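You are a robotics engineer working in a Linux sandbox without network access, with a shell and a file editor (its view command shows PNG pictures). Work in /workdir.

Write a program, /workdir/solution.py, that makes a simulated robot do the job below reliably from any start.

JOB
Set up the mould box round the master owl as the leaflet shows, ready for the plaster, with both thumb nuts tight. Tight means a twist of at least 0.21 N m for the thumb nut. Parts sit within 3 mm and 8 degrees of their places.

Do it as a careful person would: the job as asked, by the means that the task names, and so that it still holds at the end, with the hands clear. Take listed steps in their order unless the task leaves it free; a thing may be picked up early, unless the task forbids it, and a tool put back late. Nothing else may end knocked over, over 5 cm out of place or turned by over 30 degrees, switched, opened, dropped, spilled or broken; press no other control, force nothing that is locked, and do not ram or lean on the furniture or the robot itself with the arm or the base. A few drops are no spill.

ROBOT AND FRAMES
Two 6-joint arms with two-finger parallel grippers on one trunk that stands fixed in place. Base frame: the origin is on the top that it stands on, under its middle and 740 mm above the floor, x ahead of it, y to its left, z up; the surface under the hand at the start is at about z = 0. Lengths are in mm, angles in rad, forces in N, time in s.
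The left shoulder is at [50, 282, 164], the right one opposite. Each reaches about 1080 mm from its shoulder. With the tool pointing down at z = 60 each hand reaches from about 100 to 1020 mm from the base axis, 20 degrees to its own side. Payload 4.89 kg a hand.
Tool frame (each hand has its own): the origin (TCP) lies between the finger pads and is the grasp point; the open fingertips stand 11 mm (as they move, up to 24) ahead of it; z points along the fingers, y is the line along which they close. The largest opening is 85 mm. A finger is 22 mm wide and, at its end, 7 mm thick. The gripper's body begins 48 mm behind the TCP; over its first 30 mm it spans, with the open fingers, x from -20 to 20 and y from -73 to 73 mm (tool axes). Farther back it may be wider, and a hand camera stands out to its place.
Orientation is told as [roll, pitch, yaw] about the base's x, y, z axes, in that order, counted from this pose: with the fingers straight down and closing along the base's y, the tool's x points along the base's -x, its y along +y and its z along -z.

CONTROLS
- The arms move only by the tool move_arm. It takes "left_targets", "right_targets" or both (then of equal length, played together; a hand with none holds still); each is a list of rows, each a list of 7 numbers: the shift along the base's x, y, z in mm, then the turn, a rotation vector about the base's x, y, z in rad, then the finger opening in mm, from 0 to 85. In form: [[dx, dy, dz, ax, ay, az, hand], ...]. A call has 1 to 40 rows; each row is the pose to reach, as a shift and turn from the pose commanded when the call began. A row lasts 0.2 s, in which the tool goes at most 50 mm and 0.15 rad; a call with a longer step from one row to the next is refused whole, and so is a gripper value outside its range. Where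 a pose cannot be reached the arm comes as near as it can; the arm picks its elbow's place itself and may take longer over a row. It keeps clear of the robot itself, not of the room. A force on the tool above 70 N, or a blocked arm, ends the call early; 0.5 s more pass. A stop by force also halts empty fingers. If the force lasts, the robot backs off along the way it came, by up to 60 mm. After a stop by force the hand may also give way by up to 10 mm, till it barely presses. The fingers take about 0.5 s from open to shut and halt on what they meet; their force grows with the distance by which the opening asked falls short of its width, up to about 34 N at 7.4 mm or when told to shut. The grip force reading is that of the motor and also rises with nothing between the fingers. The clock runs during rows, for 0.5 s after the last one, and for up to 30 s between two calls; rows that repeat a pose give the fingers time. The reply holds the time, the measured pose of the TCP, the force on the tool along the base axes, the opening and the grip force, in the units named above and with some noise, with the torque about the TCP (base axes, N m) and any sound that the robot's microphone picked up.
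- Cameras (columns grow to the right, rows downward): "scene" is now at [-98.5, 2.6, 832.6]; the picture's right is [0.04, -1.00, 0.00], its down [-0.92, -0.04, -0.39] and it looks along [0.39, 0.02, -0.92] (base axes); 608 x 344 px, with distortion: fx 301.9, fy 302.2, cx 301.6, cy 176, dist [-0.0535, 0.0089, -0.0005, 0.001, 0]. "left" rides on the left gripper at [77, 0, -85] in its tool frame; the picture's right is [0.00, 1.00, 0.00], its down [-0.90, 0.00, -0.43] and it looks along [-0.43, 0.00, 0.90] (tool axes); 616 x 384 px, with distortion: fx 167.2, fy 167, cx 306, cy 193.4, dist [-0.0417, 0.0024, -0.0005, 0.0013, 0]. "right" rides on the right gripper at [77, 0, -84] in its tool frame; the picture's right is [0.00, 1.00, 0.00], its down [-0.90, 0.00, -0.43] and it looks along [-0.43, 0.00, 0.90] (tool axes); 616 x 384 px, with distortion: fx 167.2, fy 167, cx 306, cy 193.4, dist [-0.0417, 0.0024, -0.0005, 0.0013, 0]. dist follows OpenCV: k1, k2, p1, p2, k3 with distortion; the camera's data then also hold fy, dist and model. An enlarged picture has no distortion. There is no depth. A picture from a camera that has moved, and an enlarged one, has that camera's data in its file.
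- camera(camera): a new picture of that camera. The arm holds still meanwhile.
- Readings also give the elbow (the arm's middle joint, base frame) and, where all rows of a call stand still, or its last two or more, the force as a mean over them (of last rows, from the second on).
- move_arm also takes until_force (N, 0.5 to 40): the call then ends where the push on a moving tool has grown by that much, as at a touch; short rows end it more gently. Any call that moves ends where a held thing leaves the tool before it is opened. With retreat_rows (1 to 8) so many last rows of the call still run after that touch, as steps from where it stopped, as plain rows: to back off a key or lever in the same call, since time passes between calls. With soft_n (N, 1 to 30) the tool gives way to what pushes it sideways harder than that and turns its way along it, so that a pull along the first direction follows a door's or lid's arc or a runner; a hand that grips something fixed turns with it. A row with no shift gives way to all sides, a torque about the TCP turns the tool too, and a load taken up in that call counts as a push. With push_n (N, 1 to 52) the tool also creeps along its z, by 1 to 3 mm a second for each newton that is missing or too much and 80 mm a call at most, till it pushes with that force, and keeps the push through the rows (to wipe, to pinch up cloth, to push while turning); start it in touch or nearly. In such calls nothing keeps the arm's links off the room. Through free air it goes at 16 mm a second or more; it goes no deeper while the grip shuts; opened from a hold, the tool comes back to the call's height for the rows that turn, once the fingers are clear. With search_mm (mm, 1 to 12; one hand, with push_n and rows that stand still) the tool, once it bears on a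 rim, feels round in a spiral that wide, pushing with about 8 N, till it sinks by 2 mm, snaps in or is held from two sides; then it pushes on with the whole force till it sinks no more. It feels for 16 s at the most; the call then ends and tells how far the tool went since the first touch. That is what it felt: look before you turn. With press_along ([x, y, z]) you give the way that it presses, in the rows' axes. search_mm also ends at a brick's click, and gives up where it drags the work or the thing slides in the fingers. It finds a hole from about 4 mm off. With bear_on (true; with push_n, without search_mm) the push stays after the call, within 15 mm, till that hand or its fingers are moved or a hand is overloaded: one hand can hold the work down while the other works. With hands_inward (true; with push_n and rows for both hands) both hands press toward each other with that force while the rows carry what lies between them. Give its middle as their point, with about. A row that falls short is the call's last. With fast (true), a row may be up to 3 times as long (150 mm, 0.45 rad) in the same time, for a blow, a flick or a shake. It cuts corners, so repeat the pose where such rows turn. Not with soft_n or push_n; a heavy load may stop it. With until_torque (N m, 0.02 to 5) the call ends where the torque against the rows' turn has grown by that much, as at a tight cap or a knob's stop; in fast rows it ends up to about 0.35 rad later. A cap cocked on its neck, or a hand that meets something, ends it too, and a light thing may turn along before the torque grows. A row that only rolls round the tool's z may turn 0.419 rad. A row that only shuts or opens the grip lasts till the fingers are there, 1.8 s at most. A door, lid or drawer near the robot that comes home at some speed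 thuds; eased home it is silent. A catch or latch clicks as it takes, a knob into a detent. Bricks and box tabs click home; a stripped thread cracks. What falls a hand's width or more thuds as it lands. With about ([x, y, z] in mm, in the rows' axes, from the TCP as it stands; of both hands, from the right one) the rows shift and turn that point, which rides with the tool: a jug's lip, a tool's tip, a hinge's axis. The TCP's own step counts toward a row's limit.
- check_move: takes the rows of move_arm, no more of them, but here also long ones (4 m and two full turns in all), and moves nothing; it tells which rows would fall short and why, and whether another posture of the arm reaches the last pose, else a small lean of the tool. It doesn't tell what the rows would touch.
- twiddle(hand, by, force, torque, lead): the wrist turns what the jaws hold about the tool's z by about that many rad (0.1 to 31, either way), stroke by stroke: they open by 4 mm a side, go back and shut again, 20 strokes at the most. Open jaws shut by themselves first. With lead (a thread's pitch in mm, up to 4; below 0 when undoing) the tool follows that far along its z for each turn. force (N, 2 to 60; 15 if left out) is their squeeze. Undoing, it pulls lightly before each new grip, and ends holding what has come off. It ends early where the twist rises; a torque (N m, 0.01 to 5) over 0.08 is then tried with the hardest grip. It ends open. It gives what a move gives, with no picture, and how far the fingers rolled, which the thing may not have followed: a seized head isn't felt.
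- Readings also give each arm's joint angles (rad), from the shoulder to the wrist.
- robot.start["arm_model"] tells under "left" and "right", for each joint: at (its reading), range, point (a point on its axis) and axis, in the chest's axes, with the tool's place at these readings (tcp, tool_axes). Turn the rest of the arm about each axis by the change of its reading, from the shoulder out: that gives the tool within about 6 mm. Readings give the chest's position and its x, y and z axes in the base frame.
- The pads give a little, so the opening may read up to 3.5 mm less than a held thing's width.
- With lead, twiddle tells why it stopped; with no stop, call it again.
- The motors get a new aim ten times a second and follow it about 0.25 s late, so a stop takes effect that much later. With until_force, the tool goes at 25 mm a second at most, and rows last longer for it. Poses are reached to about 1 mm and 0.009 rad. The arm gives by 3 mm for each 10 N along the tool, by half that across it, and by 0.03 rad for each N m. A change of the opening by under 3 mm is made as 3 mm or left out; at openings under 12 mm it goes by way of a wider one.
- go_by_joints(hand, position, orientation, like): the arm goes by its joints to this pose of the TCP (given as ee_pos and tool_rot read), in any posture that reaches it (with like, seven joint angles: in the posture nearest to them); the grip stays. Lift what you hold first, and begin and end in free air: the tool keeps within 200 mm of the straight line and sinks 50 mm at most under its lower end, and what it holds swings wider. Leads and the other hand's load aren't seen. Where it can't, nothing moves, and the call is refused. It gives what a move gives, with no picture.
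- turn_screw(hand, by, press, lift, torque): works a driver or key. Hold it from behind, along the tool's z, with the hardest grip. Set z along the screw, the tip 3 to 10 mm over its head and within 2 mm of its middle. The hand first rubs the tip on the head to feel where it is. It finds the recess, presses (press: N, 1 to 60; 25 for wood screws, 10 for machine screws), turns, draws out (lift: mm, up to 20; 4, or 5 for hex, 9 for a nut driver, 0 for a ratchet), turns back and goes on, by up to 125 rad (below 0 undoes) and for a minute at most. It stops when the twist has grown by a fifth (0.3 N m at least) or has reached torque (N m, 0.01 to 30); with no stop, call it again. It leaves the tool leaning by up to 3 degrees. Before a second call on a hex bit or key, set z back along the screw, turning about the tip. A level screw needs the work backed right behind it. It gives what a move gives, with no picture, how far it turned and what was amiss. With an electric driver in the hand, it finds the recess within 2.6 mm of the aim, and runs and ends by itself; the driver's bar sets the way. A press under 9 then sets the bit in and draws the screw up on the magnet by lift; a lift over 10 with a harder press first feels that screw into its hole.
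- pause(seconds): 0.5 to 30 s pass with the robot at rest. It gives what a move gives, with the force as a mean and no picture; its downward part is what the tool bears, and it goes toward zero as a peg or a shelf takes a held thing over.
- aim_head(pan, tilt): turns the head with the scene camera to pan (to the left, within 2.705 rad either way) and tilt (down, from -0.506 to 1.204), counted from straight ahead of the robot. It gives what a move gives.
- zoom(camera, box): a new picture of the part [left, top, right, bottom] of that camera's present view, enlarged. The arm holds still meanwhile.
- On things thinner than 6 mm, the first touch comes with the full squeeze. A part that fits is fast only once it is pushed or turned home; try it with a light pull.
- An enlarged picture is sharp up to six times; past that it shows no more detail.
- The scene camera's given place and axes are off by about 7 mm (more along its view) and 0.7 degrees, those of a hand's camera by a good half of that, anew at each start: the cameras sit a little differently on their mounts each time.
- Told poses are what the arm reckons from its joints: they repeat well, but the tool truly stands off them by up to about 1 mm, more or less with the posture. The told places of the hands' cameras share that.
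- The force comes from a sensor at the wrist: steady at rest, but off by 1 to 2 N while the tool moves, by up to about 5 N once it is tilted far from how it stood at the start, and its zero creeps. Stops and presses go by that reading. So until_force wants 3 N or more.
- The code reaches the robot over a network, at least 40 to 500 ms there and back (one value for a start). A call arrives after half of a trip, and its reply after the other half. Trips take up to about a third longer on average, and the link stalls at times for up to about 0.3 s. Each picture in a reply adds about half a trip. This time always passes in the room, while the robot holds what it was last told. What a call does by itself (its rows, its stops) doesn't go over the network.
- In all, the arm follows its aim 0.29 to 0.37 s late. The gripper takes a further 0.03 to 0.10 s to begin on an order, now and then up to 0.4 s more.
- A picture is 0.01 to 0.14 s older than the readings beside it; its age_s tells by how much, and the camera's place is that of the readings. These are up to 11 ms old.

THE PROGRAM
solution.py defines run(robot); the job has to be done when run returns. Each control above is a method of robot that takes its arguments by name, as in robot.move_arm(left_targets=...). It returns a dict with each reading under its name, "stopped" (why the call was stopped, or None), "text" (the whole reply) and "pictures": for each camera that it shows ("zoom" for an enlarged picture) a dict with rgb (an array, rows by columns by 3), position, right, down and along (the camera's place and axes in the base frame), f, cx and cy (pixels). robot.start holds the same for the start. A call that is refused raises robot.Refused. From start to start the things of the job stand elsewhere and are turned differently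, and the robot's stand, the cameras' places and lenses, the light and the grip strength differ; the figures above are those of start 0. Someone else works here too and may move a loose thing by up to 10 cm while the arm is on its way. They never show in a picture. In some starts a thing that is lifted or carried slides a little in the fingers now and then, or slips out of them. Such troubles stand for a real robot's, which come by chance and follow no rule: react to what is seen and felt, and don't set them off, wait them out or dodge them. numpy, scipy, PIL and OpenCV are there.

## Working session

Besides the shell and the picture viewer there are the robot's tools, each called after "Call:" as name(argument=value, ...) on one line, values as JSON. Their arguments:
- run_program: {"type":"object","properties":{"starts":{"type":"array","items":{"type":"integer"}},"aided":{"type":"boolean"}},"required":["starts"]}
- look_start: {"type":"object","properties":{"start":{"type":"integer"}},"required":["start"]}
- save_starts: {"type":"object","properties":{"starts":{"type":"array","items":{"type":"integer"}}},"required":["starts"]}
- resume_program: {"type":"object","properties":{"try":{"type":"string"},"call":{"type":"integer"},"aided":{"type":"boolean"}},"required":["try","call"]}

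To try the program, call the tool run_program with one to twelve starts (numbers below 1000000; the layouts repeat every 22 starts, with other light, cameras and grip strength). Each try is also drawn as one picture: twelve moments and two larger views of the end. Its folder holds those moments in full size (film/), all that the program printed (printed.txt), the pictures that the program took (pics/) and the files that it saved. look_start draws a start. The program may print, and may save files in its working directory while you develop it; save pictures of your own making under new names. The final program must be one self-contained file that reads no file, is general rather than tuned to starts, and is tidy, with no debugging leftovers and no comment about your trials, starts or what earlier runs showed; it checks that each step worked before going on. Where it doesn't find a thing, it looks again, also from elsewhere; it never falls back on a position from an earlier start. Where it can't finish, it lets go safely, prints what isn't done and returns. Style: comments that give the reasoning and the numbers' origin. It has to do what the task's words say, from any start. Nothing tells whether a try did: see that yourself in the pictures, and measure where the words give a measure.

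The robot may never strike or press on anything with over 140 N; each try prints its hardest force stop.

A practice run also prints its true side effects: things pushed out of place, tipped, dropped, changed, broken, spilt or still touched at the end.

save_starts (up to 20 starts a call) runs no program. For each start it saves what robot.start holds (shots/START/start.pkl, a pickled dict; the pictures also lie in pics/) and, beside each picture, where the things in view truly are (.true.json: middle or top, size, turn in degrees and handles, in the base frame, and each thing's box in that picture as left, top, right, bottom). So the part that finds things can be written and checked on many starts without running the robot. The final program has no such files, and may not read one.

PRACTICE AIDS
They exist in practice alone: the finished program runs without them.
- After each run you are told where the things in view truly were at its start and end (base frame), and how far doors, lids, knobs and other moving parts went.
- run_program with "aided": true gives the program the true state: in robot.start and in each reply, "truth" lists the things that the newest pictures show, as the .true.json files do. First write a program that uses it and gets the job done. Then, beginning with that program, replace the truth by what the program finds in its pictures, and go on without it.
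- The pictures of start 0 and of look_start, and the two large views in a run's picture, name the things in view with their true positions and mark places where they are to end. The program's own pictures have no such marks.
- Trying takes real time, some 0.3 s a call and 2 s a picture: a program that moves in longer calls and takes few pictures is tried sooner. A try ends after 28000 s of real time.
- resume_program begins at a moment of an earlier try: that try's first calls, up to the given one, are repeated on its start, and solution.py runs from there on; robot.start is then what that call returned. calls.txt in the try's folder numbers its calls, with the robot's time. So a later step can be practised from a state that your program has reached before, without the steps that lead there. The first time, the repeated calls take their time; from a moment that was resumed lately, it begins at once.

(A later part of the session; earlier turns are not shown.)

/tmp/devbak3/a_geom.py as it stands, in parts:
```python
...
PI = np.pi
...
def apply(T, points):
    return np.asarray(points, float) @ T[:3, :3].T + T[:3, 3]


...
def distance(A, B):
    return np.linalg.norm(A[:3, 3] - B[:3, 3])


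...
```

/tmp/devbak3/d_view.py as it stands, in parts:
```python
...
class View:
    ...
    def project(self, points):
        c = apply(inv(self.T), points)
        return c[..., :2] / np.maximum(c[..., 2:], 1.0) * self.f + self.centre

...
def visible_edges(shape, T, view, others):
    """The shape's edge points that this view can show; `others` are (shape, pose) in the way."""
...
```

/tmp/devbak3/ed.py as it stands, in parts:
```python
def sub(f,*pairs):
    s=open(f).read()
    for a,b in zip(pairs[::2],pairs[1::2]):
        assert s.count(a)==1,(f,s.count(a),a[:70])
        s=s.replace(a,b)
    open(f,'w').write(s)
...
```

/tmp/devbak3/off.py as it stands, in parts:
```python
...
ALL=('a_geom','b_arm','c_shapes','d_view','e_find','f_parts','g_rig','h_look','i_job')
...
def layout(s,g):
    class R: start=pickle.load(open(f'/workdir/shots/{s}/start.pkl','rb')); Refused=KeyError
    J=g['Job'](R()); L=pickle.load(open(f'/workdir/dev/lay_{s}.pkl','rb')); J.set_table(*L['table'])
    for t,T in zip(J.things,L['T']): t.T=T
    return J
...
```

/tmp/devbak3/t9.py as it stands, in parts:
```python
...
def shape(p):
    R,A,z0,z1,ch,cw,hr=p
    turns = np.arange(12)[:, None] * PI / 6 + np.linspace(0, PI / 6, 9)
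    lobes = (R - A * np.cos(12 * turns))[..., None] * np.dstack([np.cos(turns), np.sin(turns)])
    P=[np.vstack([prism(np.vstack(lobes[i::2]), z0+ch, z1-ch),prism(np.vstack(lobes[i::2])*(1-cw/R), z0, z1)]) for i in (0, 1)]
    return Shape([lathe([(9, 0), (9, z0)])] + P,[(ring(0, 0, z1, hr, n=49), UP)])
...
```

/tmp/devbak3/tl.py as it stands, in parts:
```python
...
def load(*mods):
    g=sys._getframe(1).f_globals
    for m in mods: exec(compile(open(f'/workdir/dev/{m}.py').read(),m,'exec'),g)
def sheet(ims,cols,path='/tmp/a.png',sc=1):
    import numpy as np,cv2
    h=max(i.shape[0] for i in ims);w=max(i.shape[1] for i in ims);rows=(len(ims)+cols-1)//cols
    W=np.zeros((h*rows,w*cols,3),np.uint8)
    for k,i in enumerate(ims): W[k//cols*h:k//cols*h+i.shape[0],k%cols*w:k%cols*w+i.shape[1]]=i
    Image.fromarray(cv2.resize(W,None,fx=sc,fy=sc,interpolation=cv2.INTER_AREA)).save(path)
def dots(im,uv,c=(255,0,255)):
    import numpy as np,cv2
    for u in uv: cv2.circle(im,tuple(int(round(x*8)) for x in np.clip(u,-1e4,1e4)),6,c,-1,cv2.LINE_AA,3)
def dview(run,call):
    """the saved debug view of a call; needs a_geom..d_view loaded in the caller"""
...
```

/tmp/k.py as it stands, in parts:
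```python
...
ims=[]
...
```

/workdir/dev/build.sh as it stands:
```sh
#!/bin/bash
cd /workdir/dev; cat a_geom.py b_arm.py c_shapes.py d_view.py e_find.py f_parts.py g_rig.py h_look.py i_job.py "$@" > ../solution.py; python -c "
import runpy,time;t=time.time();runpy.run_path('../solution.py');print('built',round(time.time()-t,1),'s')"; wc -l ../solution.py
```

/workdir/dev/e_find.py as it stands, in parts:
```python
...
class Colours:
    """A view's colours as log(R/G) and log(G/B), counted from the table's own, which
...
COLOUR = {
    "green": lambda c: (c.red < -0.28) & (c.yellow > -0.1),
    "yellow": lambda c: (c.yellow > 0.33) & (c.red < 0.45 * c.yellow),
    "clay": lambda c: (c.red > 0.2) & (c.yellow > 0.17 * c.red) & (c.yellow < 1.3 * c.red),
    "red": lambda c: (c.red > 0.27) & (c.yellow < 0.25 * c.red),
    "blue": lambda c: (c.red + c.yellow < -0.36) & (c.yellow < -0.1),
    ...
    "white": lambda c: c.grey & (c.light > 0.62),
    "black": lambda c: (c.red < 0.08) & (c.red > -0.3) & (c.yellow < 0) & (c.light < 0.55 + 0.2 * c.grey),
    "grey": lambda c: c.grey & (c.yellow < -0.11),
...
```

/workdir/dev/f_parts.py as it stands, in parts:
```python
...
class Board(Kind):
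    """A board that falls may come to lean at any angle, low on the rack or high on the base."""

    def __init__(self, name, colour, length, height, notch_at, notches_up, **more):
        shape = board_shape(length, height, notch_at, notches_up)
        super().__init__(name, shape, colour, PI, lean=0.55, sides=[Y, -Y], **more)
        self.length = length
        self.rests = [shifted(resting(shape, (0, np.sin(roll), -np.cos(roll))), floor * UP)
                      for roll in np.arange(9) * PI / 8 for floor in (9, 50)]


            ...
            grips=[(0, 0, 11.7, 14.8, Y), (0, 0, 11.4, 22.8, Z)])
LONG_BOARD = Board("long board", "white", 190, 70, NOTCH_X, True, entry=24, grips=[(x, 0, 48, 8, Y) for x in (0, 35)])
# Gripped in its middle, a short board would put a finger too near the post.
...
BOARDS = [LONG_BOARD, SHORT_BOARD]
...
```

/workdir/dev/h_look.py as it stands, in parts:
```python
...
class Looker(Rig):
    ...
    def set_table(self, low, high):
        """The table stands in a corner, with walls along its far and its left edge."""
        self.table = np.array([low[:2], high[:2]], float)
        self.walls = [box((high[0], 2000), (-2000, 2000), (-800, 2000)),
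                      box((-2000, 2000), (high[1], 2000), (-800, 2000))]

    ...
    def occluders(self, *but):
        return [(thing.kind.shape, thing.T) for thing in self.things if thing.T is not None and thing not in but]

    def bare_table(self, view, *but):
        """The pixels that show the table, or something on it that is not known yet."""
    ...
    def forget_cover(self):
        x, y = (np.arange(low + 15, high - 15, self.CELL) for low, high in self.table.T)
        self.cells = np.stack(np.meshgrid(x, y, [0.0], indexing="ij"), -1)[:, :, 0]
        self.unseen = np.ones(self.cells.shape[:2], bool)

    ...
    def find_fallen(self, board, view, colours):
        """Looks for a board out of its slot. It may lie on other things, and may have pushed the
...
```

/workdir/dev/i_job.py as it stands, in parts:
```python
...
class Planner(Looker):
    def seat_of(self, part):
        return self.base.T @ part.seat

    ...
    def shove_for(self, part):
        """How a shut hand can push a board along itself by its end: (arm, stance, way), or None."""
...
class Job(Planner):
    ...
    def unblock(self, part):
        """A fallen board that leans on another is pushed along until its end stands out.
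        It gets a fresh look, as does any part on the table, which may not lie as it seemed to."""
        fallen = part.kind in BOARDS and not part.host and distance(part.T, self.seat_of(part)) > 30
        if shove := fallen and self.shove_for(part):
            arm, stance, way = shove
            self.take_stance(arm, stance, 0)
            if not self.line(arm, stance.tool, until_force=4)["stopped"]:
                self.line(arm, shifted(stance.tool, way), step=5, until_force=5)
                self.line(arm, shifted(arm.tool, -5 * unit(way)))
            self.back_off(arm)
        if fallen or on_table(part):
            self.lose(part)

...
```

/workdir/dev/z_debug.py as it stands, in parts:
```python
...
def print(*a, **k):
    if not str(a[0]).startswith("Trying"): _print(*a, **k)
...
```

View /tmp/a.png

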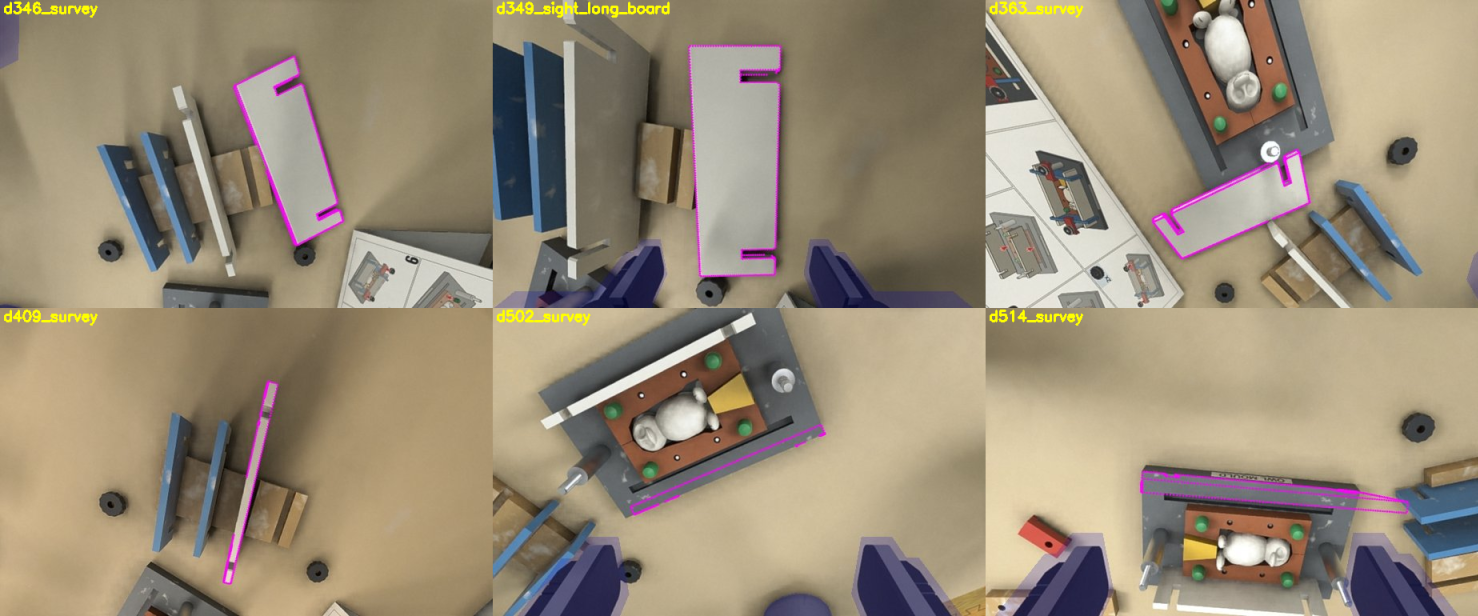

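```bash
cd /workdir/dev; cat > /tmp/p.py <<'E'
from ed import *
sub('e_find.py','''    "black":''','''    "bright": lambda c: c.grey & (c.light > 0.85),
    "black":''')
sub('f_parts.py','Board("long board", "white",','Board("long board", "bright",',
'for roll in np.arange(9) * PI / 8 for','for roll in np.arange(7) * PI / 8 for',
'''    """A board that falls may come to lean at any angle, low on the rack or high on the base."""''',
'''    """A board that falls may lean at any angle short of upside down, low on the rack or high on the base."""''')
sub('i_job.py',
'''        fallen = part.kind in BOARDS and not part.host and distance(part.T, self.seat_of(part)) > 30
        if shove := fallen and self.shove_for(part):
''','''        fallen = part.kind in BOARDS and not part.host and distance(part.T, self.seat_of(part)) > 30
        if shove := fallen and distance(part.T, self.rack.T) < 100 and self.shove_for(part):
''')
E
PYTHONPATH=.:$PYTHONPATH python /tmp/p.py
cat > /tmp/t4.py <<'E'
from off import *
load(*ALL)
J=layout(0,globals()); J.set_table((-140,-700),(760,700)); J.forget_cover(); ims=[]
_spot=spot
def spot(*a,**k):
    r=_spot(*a,**k); global Q; Q=r[0][0] if r else 0; return r
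for run,call,n in [('030',346,8),('030',363,8),('030',409,9),('030',419,9),('030',437,9),('030',465,9),('030',502,9),('030',514,9),('029',402,9),('031',323,9),('031',333,9),('031',373,9)]:
    v,d=dview(run,call)
    for th,T in zip(J.things,d['before']): th.T=T; th.host=None
    for p in J.parts[n+1:12]: p.host=J.rack
    b=J.parts[n]; b.T=None; t0=time.time()
    J.find_fallen(b,v,Colours(v,J.bare_table(v)))
    print(run,call,'%.1fs q %.2f'%(time.time()-t0,Q),b.T is not None and (apply(b.T,b.kind.shape.middle),-b.T[2,:3]),flush=True)
    im=v.rgb.copy(); c=Colours(v,J.bare_table(v)); im[COLOUR['bright'](c)]=im[COLOUR['bright'](c)]*(.6,1,.6)
    if b.T is not None: dots(im,v.project(apply(b.T,visible_edges(b.kind.shape,b.T,v,J.occluders(b))[0])))
    ims.append(im)
sheet(ims,4,sc=.6)
E
PYTHONPATH=.:$PYTHONPATH python /tmp/t4.py
```

```text
030 346 11.4s q 0.86 (array([446.99, 256.99,  13.82]), array([-0.  ,  0.97,  0.24]))
030 363 9.7s q 0.92 (array([406.57, 100.46,  16.42]), array([ 0.  ,  0.92, -0.4 ]))
030 409 4.9s q 0.80 (array([335.49, 245.78,  38.31]), array([-0.04, -0.  , -1.  ]))
030 419 3.1s q 0.88 (array([323.61, 285.04,  50.08]), array([ 0.17, -0.01, -0.99]))
030 437 2.3s q 0.58 (array([298.24, 370.52,  33.16]), array([ 0., -0., -1.]))
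030 465 5.4s q 0.62 (array([275.14, 446.39,  35.84]), array([-0.02, -0.  , -1.  ]))
030 502 1.0s q 0.00 False
030 514 3.0s q 0.00 False
029 402 7.3s q 0.73 (array([340.03, 238.75,  21.88]), array([ 0.,  1., -0.]))
031 323 3.1s q 0.65 (array([421.48, 229.94,  36.57]), array([ 0.13,  0.27, -0.95]))
031 333 6.9s q 0.95 (array([437.24, 278.26,  41.47]), array([ 0.01,  0.  , -1.  ]))
031 373 2.5s q 0.68 (array([449.38, 454.04,  35.51]), array([-0.03,  0.  , -1.  ]))
```

View /tmp/a.png

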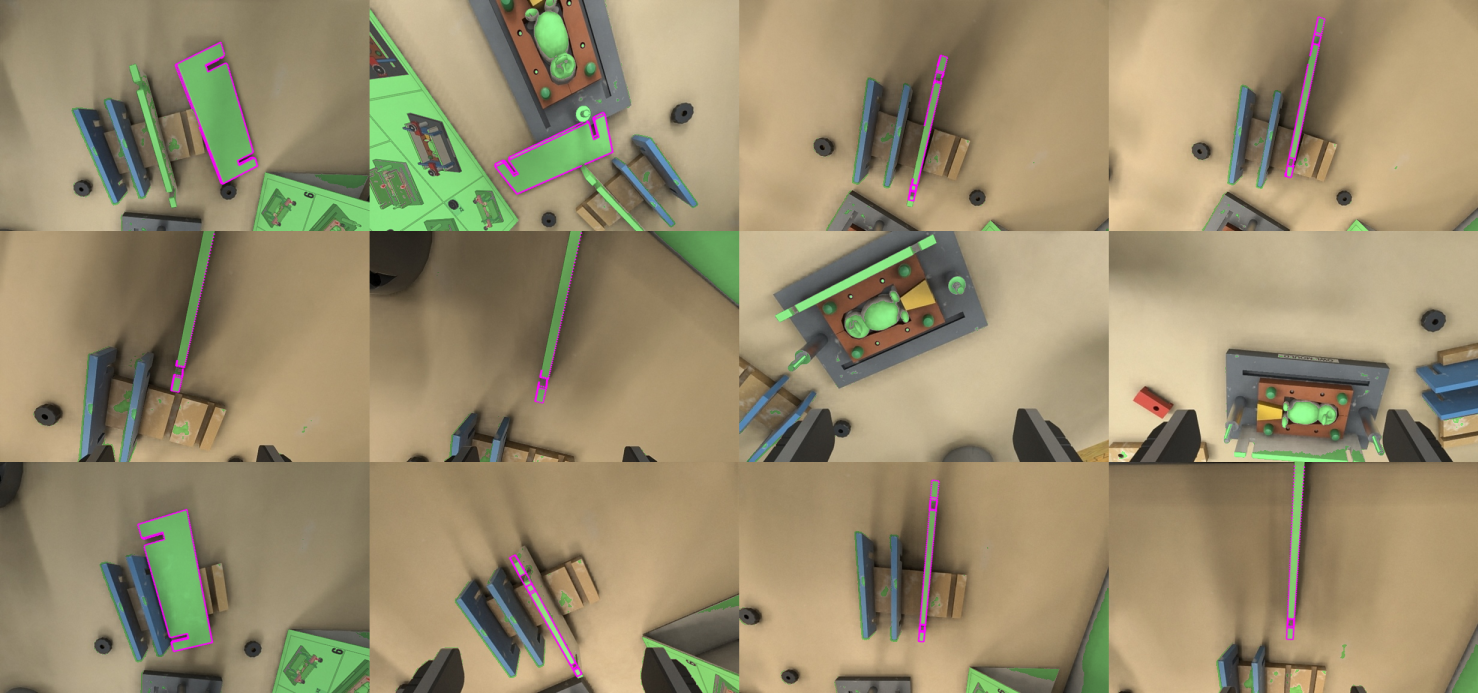

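```bash
cd /workdir/dev; ls; wc -l *.py; cat build.sh bd.sh y_boards.py z_debug.py; ls ../runs | tail -20
```

```text
a_geom.py
b_arm.py
bak1
bak2
bak3
bd.sh
build.sh
c_shapes.py
cov.py
cov2.py
d_view.py
dl.sh
drop.sh
e1.py
e2.py
e3.py
e4.py
e5.py
e6.py
e_find.py
ed.py
ev.py
f_parts.py
fl.py
g_rig.py
h_look.py
i_job.py
lay_0.pkl
lay_1.pkl
lay_10.pkl
lay_11.pkl
lay_2.pkl
lay_3.pkl
lay_4.pkl
lay_5.pkl
lay_6.pkl
lay_7.pkl
lay_8.pkl
lay_9.pkl
lg.sh
m1.py
m2.py
m3.py
m4.py
m5.py
m6.py
map.py
meas.py
mklay.py
mont.py
off.py
p_base.pkl
p_base2.pkl
res.sh
rests.py
s1.py
s2.py
s3.py
sh.py
slides.py
sm.sh
t1.py
t2.py
t3.py
t4.py
t5.py
t6.py
t7.py
t8.py
t9.py
tl.py
top.py
tune.py
u1.py
u2.py
u3.py
u4.py
u5.py
u6.py
u7.py
u8.py
u9.py
xlib.py
y_boards.py
y_drop.py
z_debug.py
   128 a_geom.py
   174 b_arm.py
   200 c_shapes.py
    11 cov.py
    33 cov2.py
   158 d_view.py
    17 e1.py
    39 e2.py
    46 e3.py
    41 e4.py
    12 e5.py
    27 e6.py
   128 e_find.py
     9 ed.py
    28 ev.py
   125 f_parts.py
    20 fl.py
   346 g_rig.py
   341 h_look.py
   503 i_job.py
    15 m1.py
    26 m2.py
    17 m3.py
    48 m4.py
    12 m5.py
    34 m6.py
    15 map.py
    69 meas.py
    23 mklay.py
     9 mont.py
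    28 off.py
    15 rests.py
    26 s1.py
    32 s2.py
    27 s3.py
    10 sh.py
     9 slides.py
    23 t1.py
    11 t2.py
    10 t3.py
    13 t4.py
    12 t5.py
    11 t6.py
    13 t7.py
    24 t8.py
    37 t9.py
    22 tl.py
    13 top.py
    27 tune.py
    14 u1.py
    19 u2.py
    28 u3.py
    24 u4.py
    24 u5.py
    12 u6.py
    13 u7.py
    34 u8.py
    31 u9.py
    56 xlib.py
    20 y_boards.py
    17 y_drop.py
   128 z_debug.py
  3437 total
#!/bin/bash
cd /workdir/dev; cat a_geom.py b_arm.py c_shapes.py d_view.py e_find.py f_parts.py g_rig.py h_look.py i_job.py "$@" > ../solution.py; python -c "
import runpy,time;t=time.time();runpy.run_path('../solution.py');print('built',round(time.time()-t,1),'s')"; wc -l ../solution.py
#!/bin/bash
# bd.sh RUN SEED: board drop test from the state before the first long board
cd /workdir/dev; c=$(grep -m1 "plan.* 8 long" ../runs/$1*/log.txt | cut -d' ' -f1 | tr -d '['); sed "s/SEED/$2/" y_boards.py > /tmp/y.py; ./res.sh $1 $c /tmp/y.py

# ---- development only: lets each board fall once ----
DROP = dict(done=set())
_back_off = Job.back_off
def back_off(self, arm, way=None):
    part = arm.held; n = part and self.parts.index(part)
    if part and n in (8, 9, 10, 11) and n not in DROP['done']:
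        DROP['done'].add(n); rng = np.random.default_rng(int(abs(part.T[0, 3])) + n + 100 * SEED)
        goal = shifted(arm.tool, -rng.uniform(45, 70) * arm.tool[:3, 2]); self.line(arm, goal, step=20)
        goal = goal @ pose((0, rng.choice((-1, 1)) * rng.uniform(2, 8), 0), (rng.uniform(-.15, .15), rng.uniform(-.3, .3), 0)); self.line(arm, goal)
        log('DROP', n, part.kind.name)
        self.robot.move_arm(**{arm.hand + '_targets': [[0, 0, z, 0, 0, 0, 14] for z in (5, 15, 30, 30)]})
        T, host = part.T, part.host
        self.set_fingers(arm, 0)
    _back_off(self, arm, way)
Job.back_off = back_off
_assemble = Job.assemble
def assemble(self, part):
    if self.parts.index(part) < 12: _assemble(self, part)
Job.assemble = assemble

# ---- development only ----
import pickle, time, traceback, os
from PIL import Image
np.set_printoptions(precision=2, suppress=True, linewidth=170)
DBG = dict(n=0, calls=0, t=0.0, job=None, pics=0, edges=0, cpu=0)
def rel(A, B):
    D = inv(A) @ B
    return '(%.2f %.2f %.2f | %.0f %.0f %.0f)' % (*D[:3, 3], *(1000 * turn_of(D)))
def log(*a):
    with open('log.txt', 'a') as f: print('[%d %.0fs]' % (DBG['calls'], DBG['t']), *a, file=f)
def say(*a): log(*a); print('[%d]' % DBG['calls'], *a, flush=True)
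class Spy:
    def __init__(self, robot): self.robot, self.start, self.Refused = robot, robot.start, robot.Refused
    def __getattr__(self, control): return lambda **k: call(self.robot, control, **k)
_rig_init = Rig.__init__
def rig_init(self, robot): _rig_init(self, Spy(robot)); DBG['job'] = self
Rig.__init__ = rig_init
def call(robot, control, **k):
    try: r = getattr(robot, control)(**k)
    except robot.Refused as e: log('REFUSED', control, e); raise
    finally: DBG['calls'] += 1
    DBG['t'] = r.get('time', DBG['t']); DBG['reply'] = r
    opts = {a: b for a, b in k.items() if 'targets' not in a}
    if control == 'check_move':
        if 'every row' not in r['text']: log('CHECK_MOVE', len(next(iter(k.values()))), r['text'][:250])
    elif control not in ('zoom', 'camera', 'aim_head'):
        hand = k.get('hand') or ('left' if 'left_targets' in k else 'right')
        extra = [l for l in r['text'].split('\n') if not l.startswith(('left_', 'right_', 'time', 'chest', 'head')) and 'joints allow' not in l and 'so far' not in l and l.strip()]
        if opts or r['stopped'] or extra:
            log('    ', control, opts, 'z %.2f' % r[hand + '_ee_pos'][2], 'F', r[hand + '_force'], 'M', r[hand + '_ft_torque'], 'w', r[hand + '_grip_width'], '|', ' / '.join(extra).replace('; the commanded pose', '#').split('#')[0].replace('the force on the tool changed by as much as was asked', 'TOUCH')[:400])
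    return r
def wrap(cls, name, after=None, before=None):
    f = getattr(cls, name, None)
    if f is None: return
    def g(self, *a, **k):
        s = before(self, *a, **k) if before else None
        t = time.process_time(); r = None
        try:
            r = f(self, *a, **k); return r
        finally:
            DBG['cpu'] = time.process_time() - t
            if after:
                try: after(self, s, r, *a, **k)
                except Exception as e: log('debug hook', name, repr(e))
    setattr(cls, name, g)
def snap(self, name, things, view=None):
    view = view or DBG['view']; im = view.rgb.copy(); DBG['pics'] += 1
    im[view.blocked] = im[view.blocked] * 0.8 + (0, 0, 40)
    for t in things:
        if t.T is not None:
            for u in view.project(apply(t.T, visible_edges(t.kind.shape, t.T, view, self.occluders(t))[0])):
                cv2.circle(im, tuple(int(x * 8) for x in u), 5, (255, 0, 255), -1, cv2.LINE_AA, 3)
    n = 'd%03d_%s' % (DBG['calls'], name.replace(' ', '_'))
    Image.fromarray(im).save(n + '.jpg', quality=85)
    if view.size[0] < 700:
        pickle.dump(dict(png=cv2.imencode('.jpg', view.rgb[..., ::-1], [cv2.IMWRITE_JPEG_QUALITY, 97])[1], T=view.T, f=view.f, centre=view.centre, blocked=np.packbits(view.blocked), things=[(t.kind.name, t.T) for t in self.things], before=DBG.get('before'),
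                     focus=[self.things.index(t) for t in things], arms={h: (a.tool, a.q, a.width, a.grip) for h, a in self.arms.items()}), open(n + '.pkl', 'wb'))
def keep(self, s, r, *a, **k): DBG['view'] = r; DBG['before'] = [t.T for t in self.things]
wrap(Rig, 'hand_view', keep); wrap(Rig, 'scene_view', keep)
_best_fit = best_fit
def best_fit(*a, **k):
    r = _best_fit(*a, **k); DBG['edges'] = r[1]; return r
_spot = spot
def spot(*a, **k):
    r = _spot(*a, **k); DBG['edges'] = r[0][0] if r else 0; return r
_lsq = least_squares
def least_squares(*a, **k):
    r = _lsq(*a, **k); log('calib', r.x[:3], 1000 * r.x[3:6], 'tilt', 1000 * r.x[8:10], 'rms %.2f max %.2f n %d' % (r.fun[:-8].std(), np.abs(r.fun[:-8]).max(), len(r.fun) // 24)); return r
def a_survey(self, s, r, view):
    new = [t for t in s if t.T is not None]
    log('survey %.1fs' % DBG['cpu'], 'found', [(t.kind.name, *t.T[:2, 3].round().astype(int).tolist()) for t in new] if len(new) < 6 else len(new), 'missing', [t.kind.name for t in self.missing()]); snap(self, 'survey', new)
wrap(Looker, 'survey', a_survey, lambda self, v: self.missing())
wrap(Looker, 'look_at', None, lambda self, t: log('look_at', t))
wrap(Looker, 'align_scene', lambda self, s, r, *a: log('table', self.table.ravel(), 'base', self.base.T[:2, 3], np.degrees(yaw_of(self.base.T)).round(1)))
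def a_sight(self, s, r, arm, t):
    log('  sight', t.kind.name, 'LOST' if t.T is None else rel(s, t.T) + str(-t.T[2, :3]), 'q %.2f' % DBG['edges']); snap(self, 'sight_' + t.kind.name, [t])
wrap(Looker, 'sight', a_sight, lambda self, arm, t: t.T)
def a_base(self, s, r, arm, *a):
    log('  base', rel(s, self.base.T), 'z %.2f e %.2f' % (self.base.T[2, 3], DBG['edges'])); snap(self, 'base', [self.base] + [p for p in self.parts if p.done])
wrap(Looker, 'sight_base', a_base, lambda self, arm, *a: self.base.T)
def off_seat(self, part): return rel(part.kind.like(self.seat_of(part), part.T), part.T)
def a_held(self, s, r, arm, *a):
    D = arm.grip @ inv(s[0]); log('  held', rel(pose(), D), 'e %.2f' % DBG['edges'], 'w', arm.width, 'off seat', off_seat(self, s[1])); snap(self, 'held_' + s[1].kind.name, [s[1]])
wrap(Looker, 'sight_held', a_held, lambda self, arm, *a: (arm.grip, arm.held))
wrap(Planner, 'plan', lambda self, s, r, part, *a: log('plan %.1fs' % DBG['cpu'], self.parts.index(part), part.kind.name, part.T[:3, 3].round(), r and (r.arm.hand, 'lean', round(float(np.arccos(min(-r.stance.tool[2, 2], 1))), 2), 'open', r.opening, 'park', r.stance.park[[0, 2]].tolist(), 'seat' if r.to_seat else 'ASIDE', 'down', -part.T[2, :3])))
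wrap(Planner, 'meeting', lambda self, s, r, arm: log('meeting %.1fs' % DBG['cpu'], r and (round(r[0].merit, 1), r[0].tool[:3, 3], r[1].tool[:3, 2])))
wrap(Planner, 'shove_for', lambda self, s, r, part: log('SHOVE', r and (r[0].hand, r[1].tool[:3, 3], r[2])))
wrap(Looker, 'find_fallen', lambda self, s, r, b, *a: log('fallen %.1fs' % DBG['cpu'], b.T is not None and (apply(b.T, b.kind.shape.middle), -b.T[2, :3]), 'q %.2f' % DBG['edges']))
wrap(Planner, 'free_place', lambda self, s, r, arm: log('free place %.1fs' % DBG['cpu'], r and r[0][:3, 3]))
wrap(Job, 'line_up', lambda self, s, r, arm: log('  lined up', off_seat(self, arm.held)))
wrap(Rig, 'route', lambda self, s, r, *a: (r is None or len(r) not in (2, 4) or DBG['cpu'] > 1.5) and log('route', r and len(r), '%.1fs' % DBG['cpu']))
wrap(Rig, 'set_fingers', lambda self, s, r, arm, o: o < arm.width - 3 and log('  grip', arm.width, DBG['reply'][arm.hand + '_gripper_force'], DBG['reply'][arm.hand + '_force']))
wrap(Job, 'insert', lambda self, s, r, arm: log('  PECKS', (DBG['calls'] - DBG['lined'] + 1) // 2))
wrap(Job, 'line_up', lambda self, s, r, arm: DBG.update(lined=DBG['calls']))
wrap(Job, 'let_go', None, lambda self, arm, *a: log('  let go at', off_seat(self, arm.held)))
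def a_check(self, s, r, arm, part):
    log('CHECK', self.parts.index(part), part.kind.name, r, part.T is not None and off_seat(self, part), 'e %.2f' % DBG['edges']); snap(self, 'check_' + part.kind.name, [part])
wrap(Job, 'sits', a_check)
_T = Trouble.__init__
def _init(self, *a): _T(self, *a); log('TROUBLE', *a)
Trouble.__init__ = _init
KINDS = [*CLAYS, OWL, PLUG, STUD, LONG_BOARD, SHORT_BOARD, CLAW, NUT, BASE, BLOCK, RACK, LEAFLET]
def save_state(self, part, *a, **k):
    if any(arm.held for arm in self.arms.values()): return
    plain = lambda o, skip: {k: v for k, v in vars(o).items() if k not in skip}
    pickle.dump(dict(calls=DBG['calls'], job=plain(self, ('robot', 'arms', 'things', 'parts', 'leaflet', 'base', 'rack', 'block', 'mishaps')), arms={h: plain(a, ()) for h, a in self.arms.items()},
                     things=[dict(plain(t, ('kind', 'seat')), host=t.host and self.things.index(t.host)) for t in self.things]), open('state_%03d.pkl' % DBG['calls'], 'wb'))
wrap(Job, 'take', None, save_state)
RESUME = None
def resume():
    S = pickle.load(open(RESUME, 'rb')); DBG['calls'] = S['calls']
    def prepare(self):
        vars(self).update(S['job'])
        for h, a in self.arms.items(): vars(a).update(S['arms'][h]); a.read(self.robot.start)
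        for t, v in zip(self.things, S['things']): vars(t).update(v, host=v['host'] and self.things[v['host']])
    Job.prepare = prepare
    return S
_run = run
_print = print
def print(*a, **k):
    if not str(a[0]).startswith("Trying"): _print(*a, **k)
def run(robot):
    if RESUME:
        S = resume(); robot.start['pictures'] = dict(scene=S['job']['scene_lens'], **{h: a['lens'] for h, a in S['arms'].items()})
    try: _run(robot)
    except BaseException: log(traceback.format_exc()); say(traceback.format_exc().strip().split('\n')[-1])
    say('END %.0f s' % DBG['t'], ''.join('x' if p.done else '.' for p in DBG['job'].parts))
022_start27
022_start30
023_start27
023_start30
024_start27
025_start30
025_start7
026_start23
026_start27
026_start28
026_start30
026_start31
026_start32
026_start33
026_start7
027_start28
028_start28
029_start28
030_start28
031_start31
```

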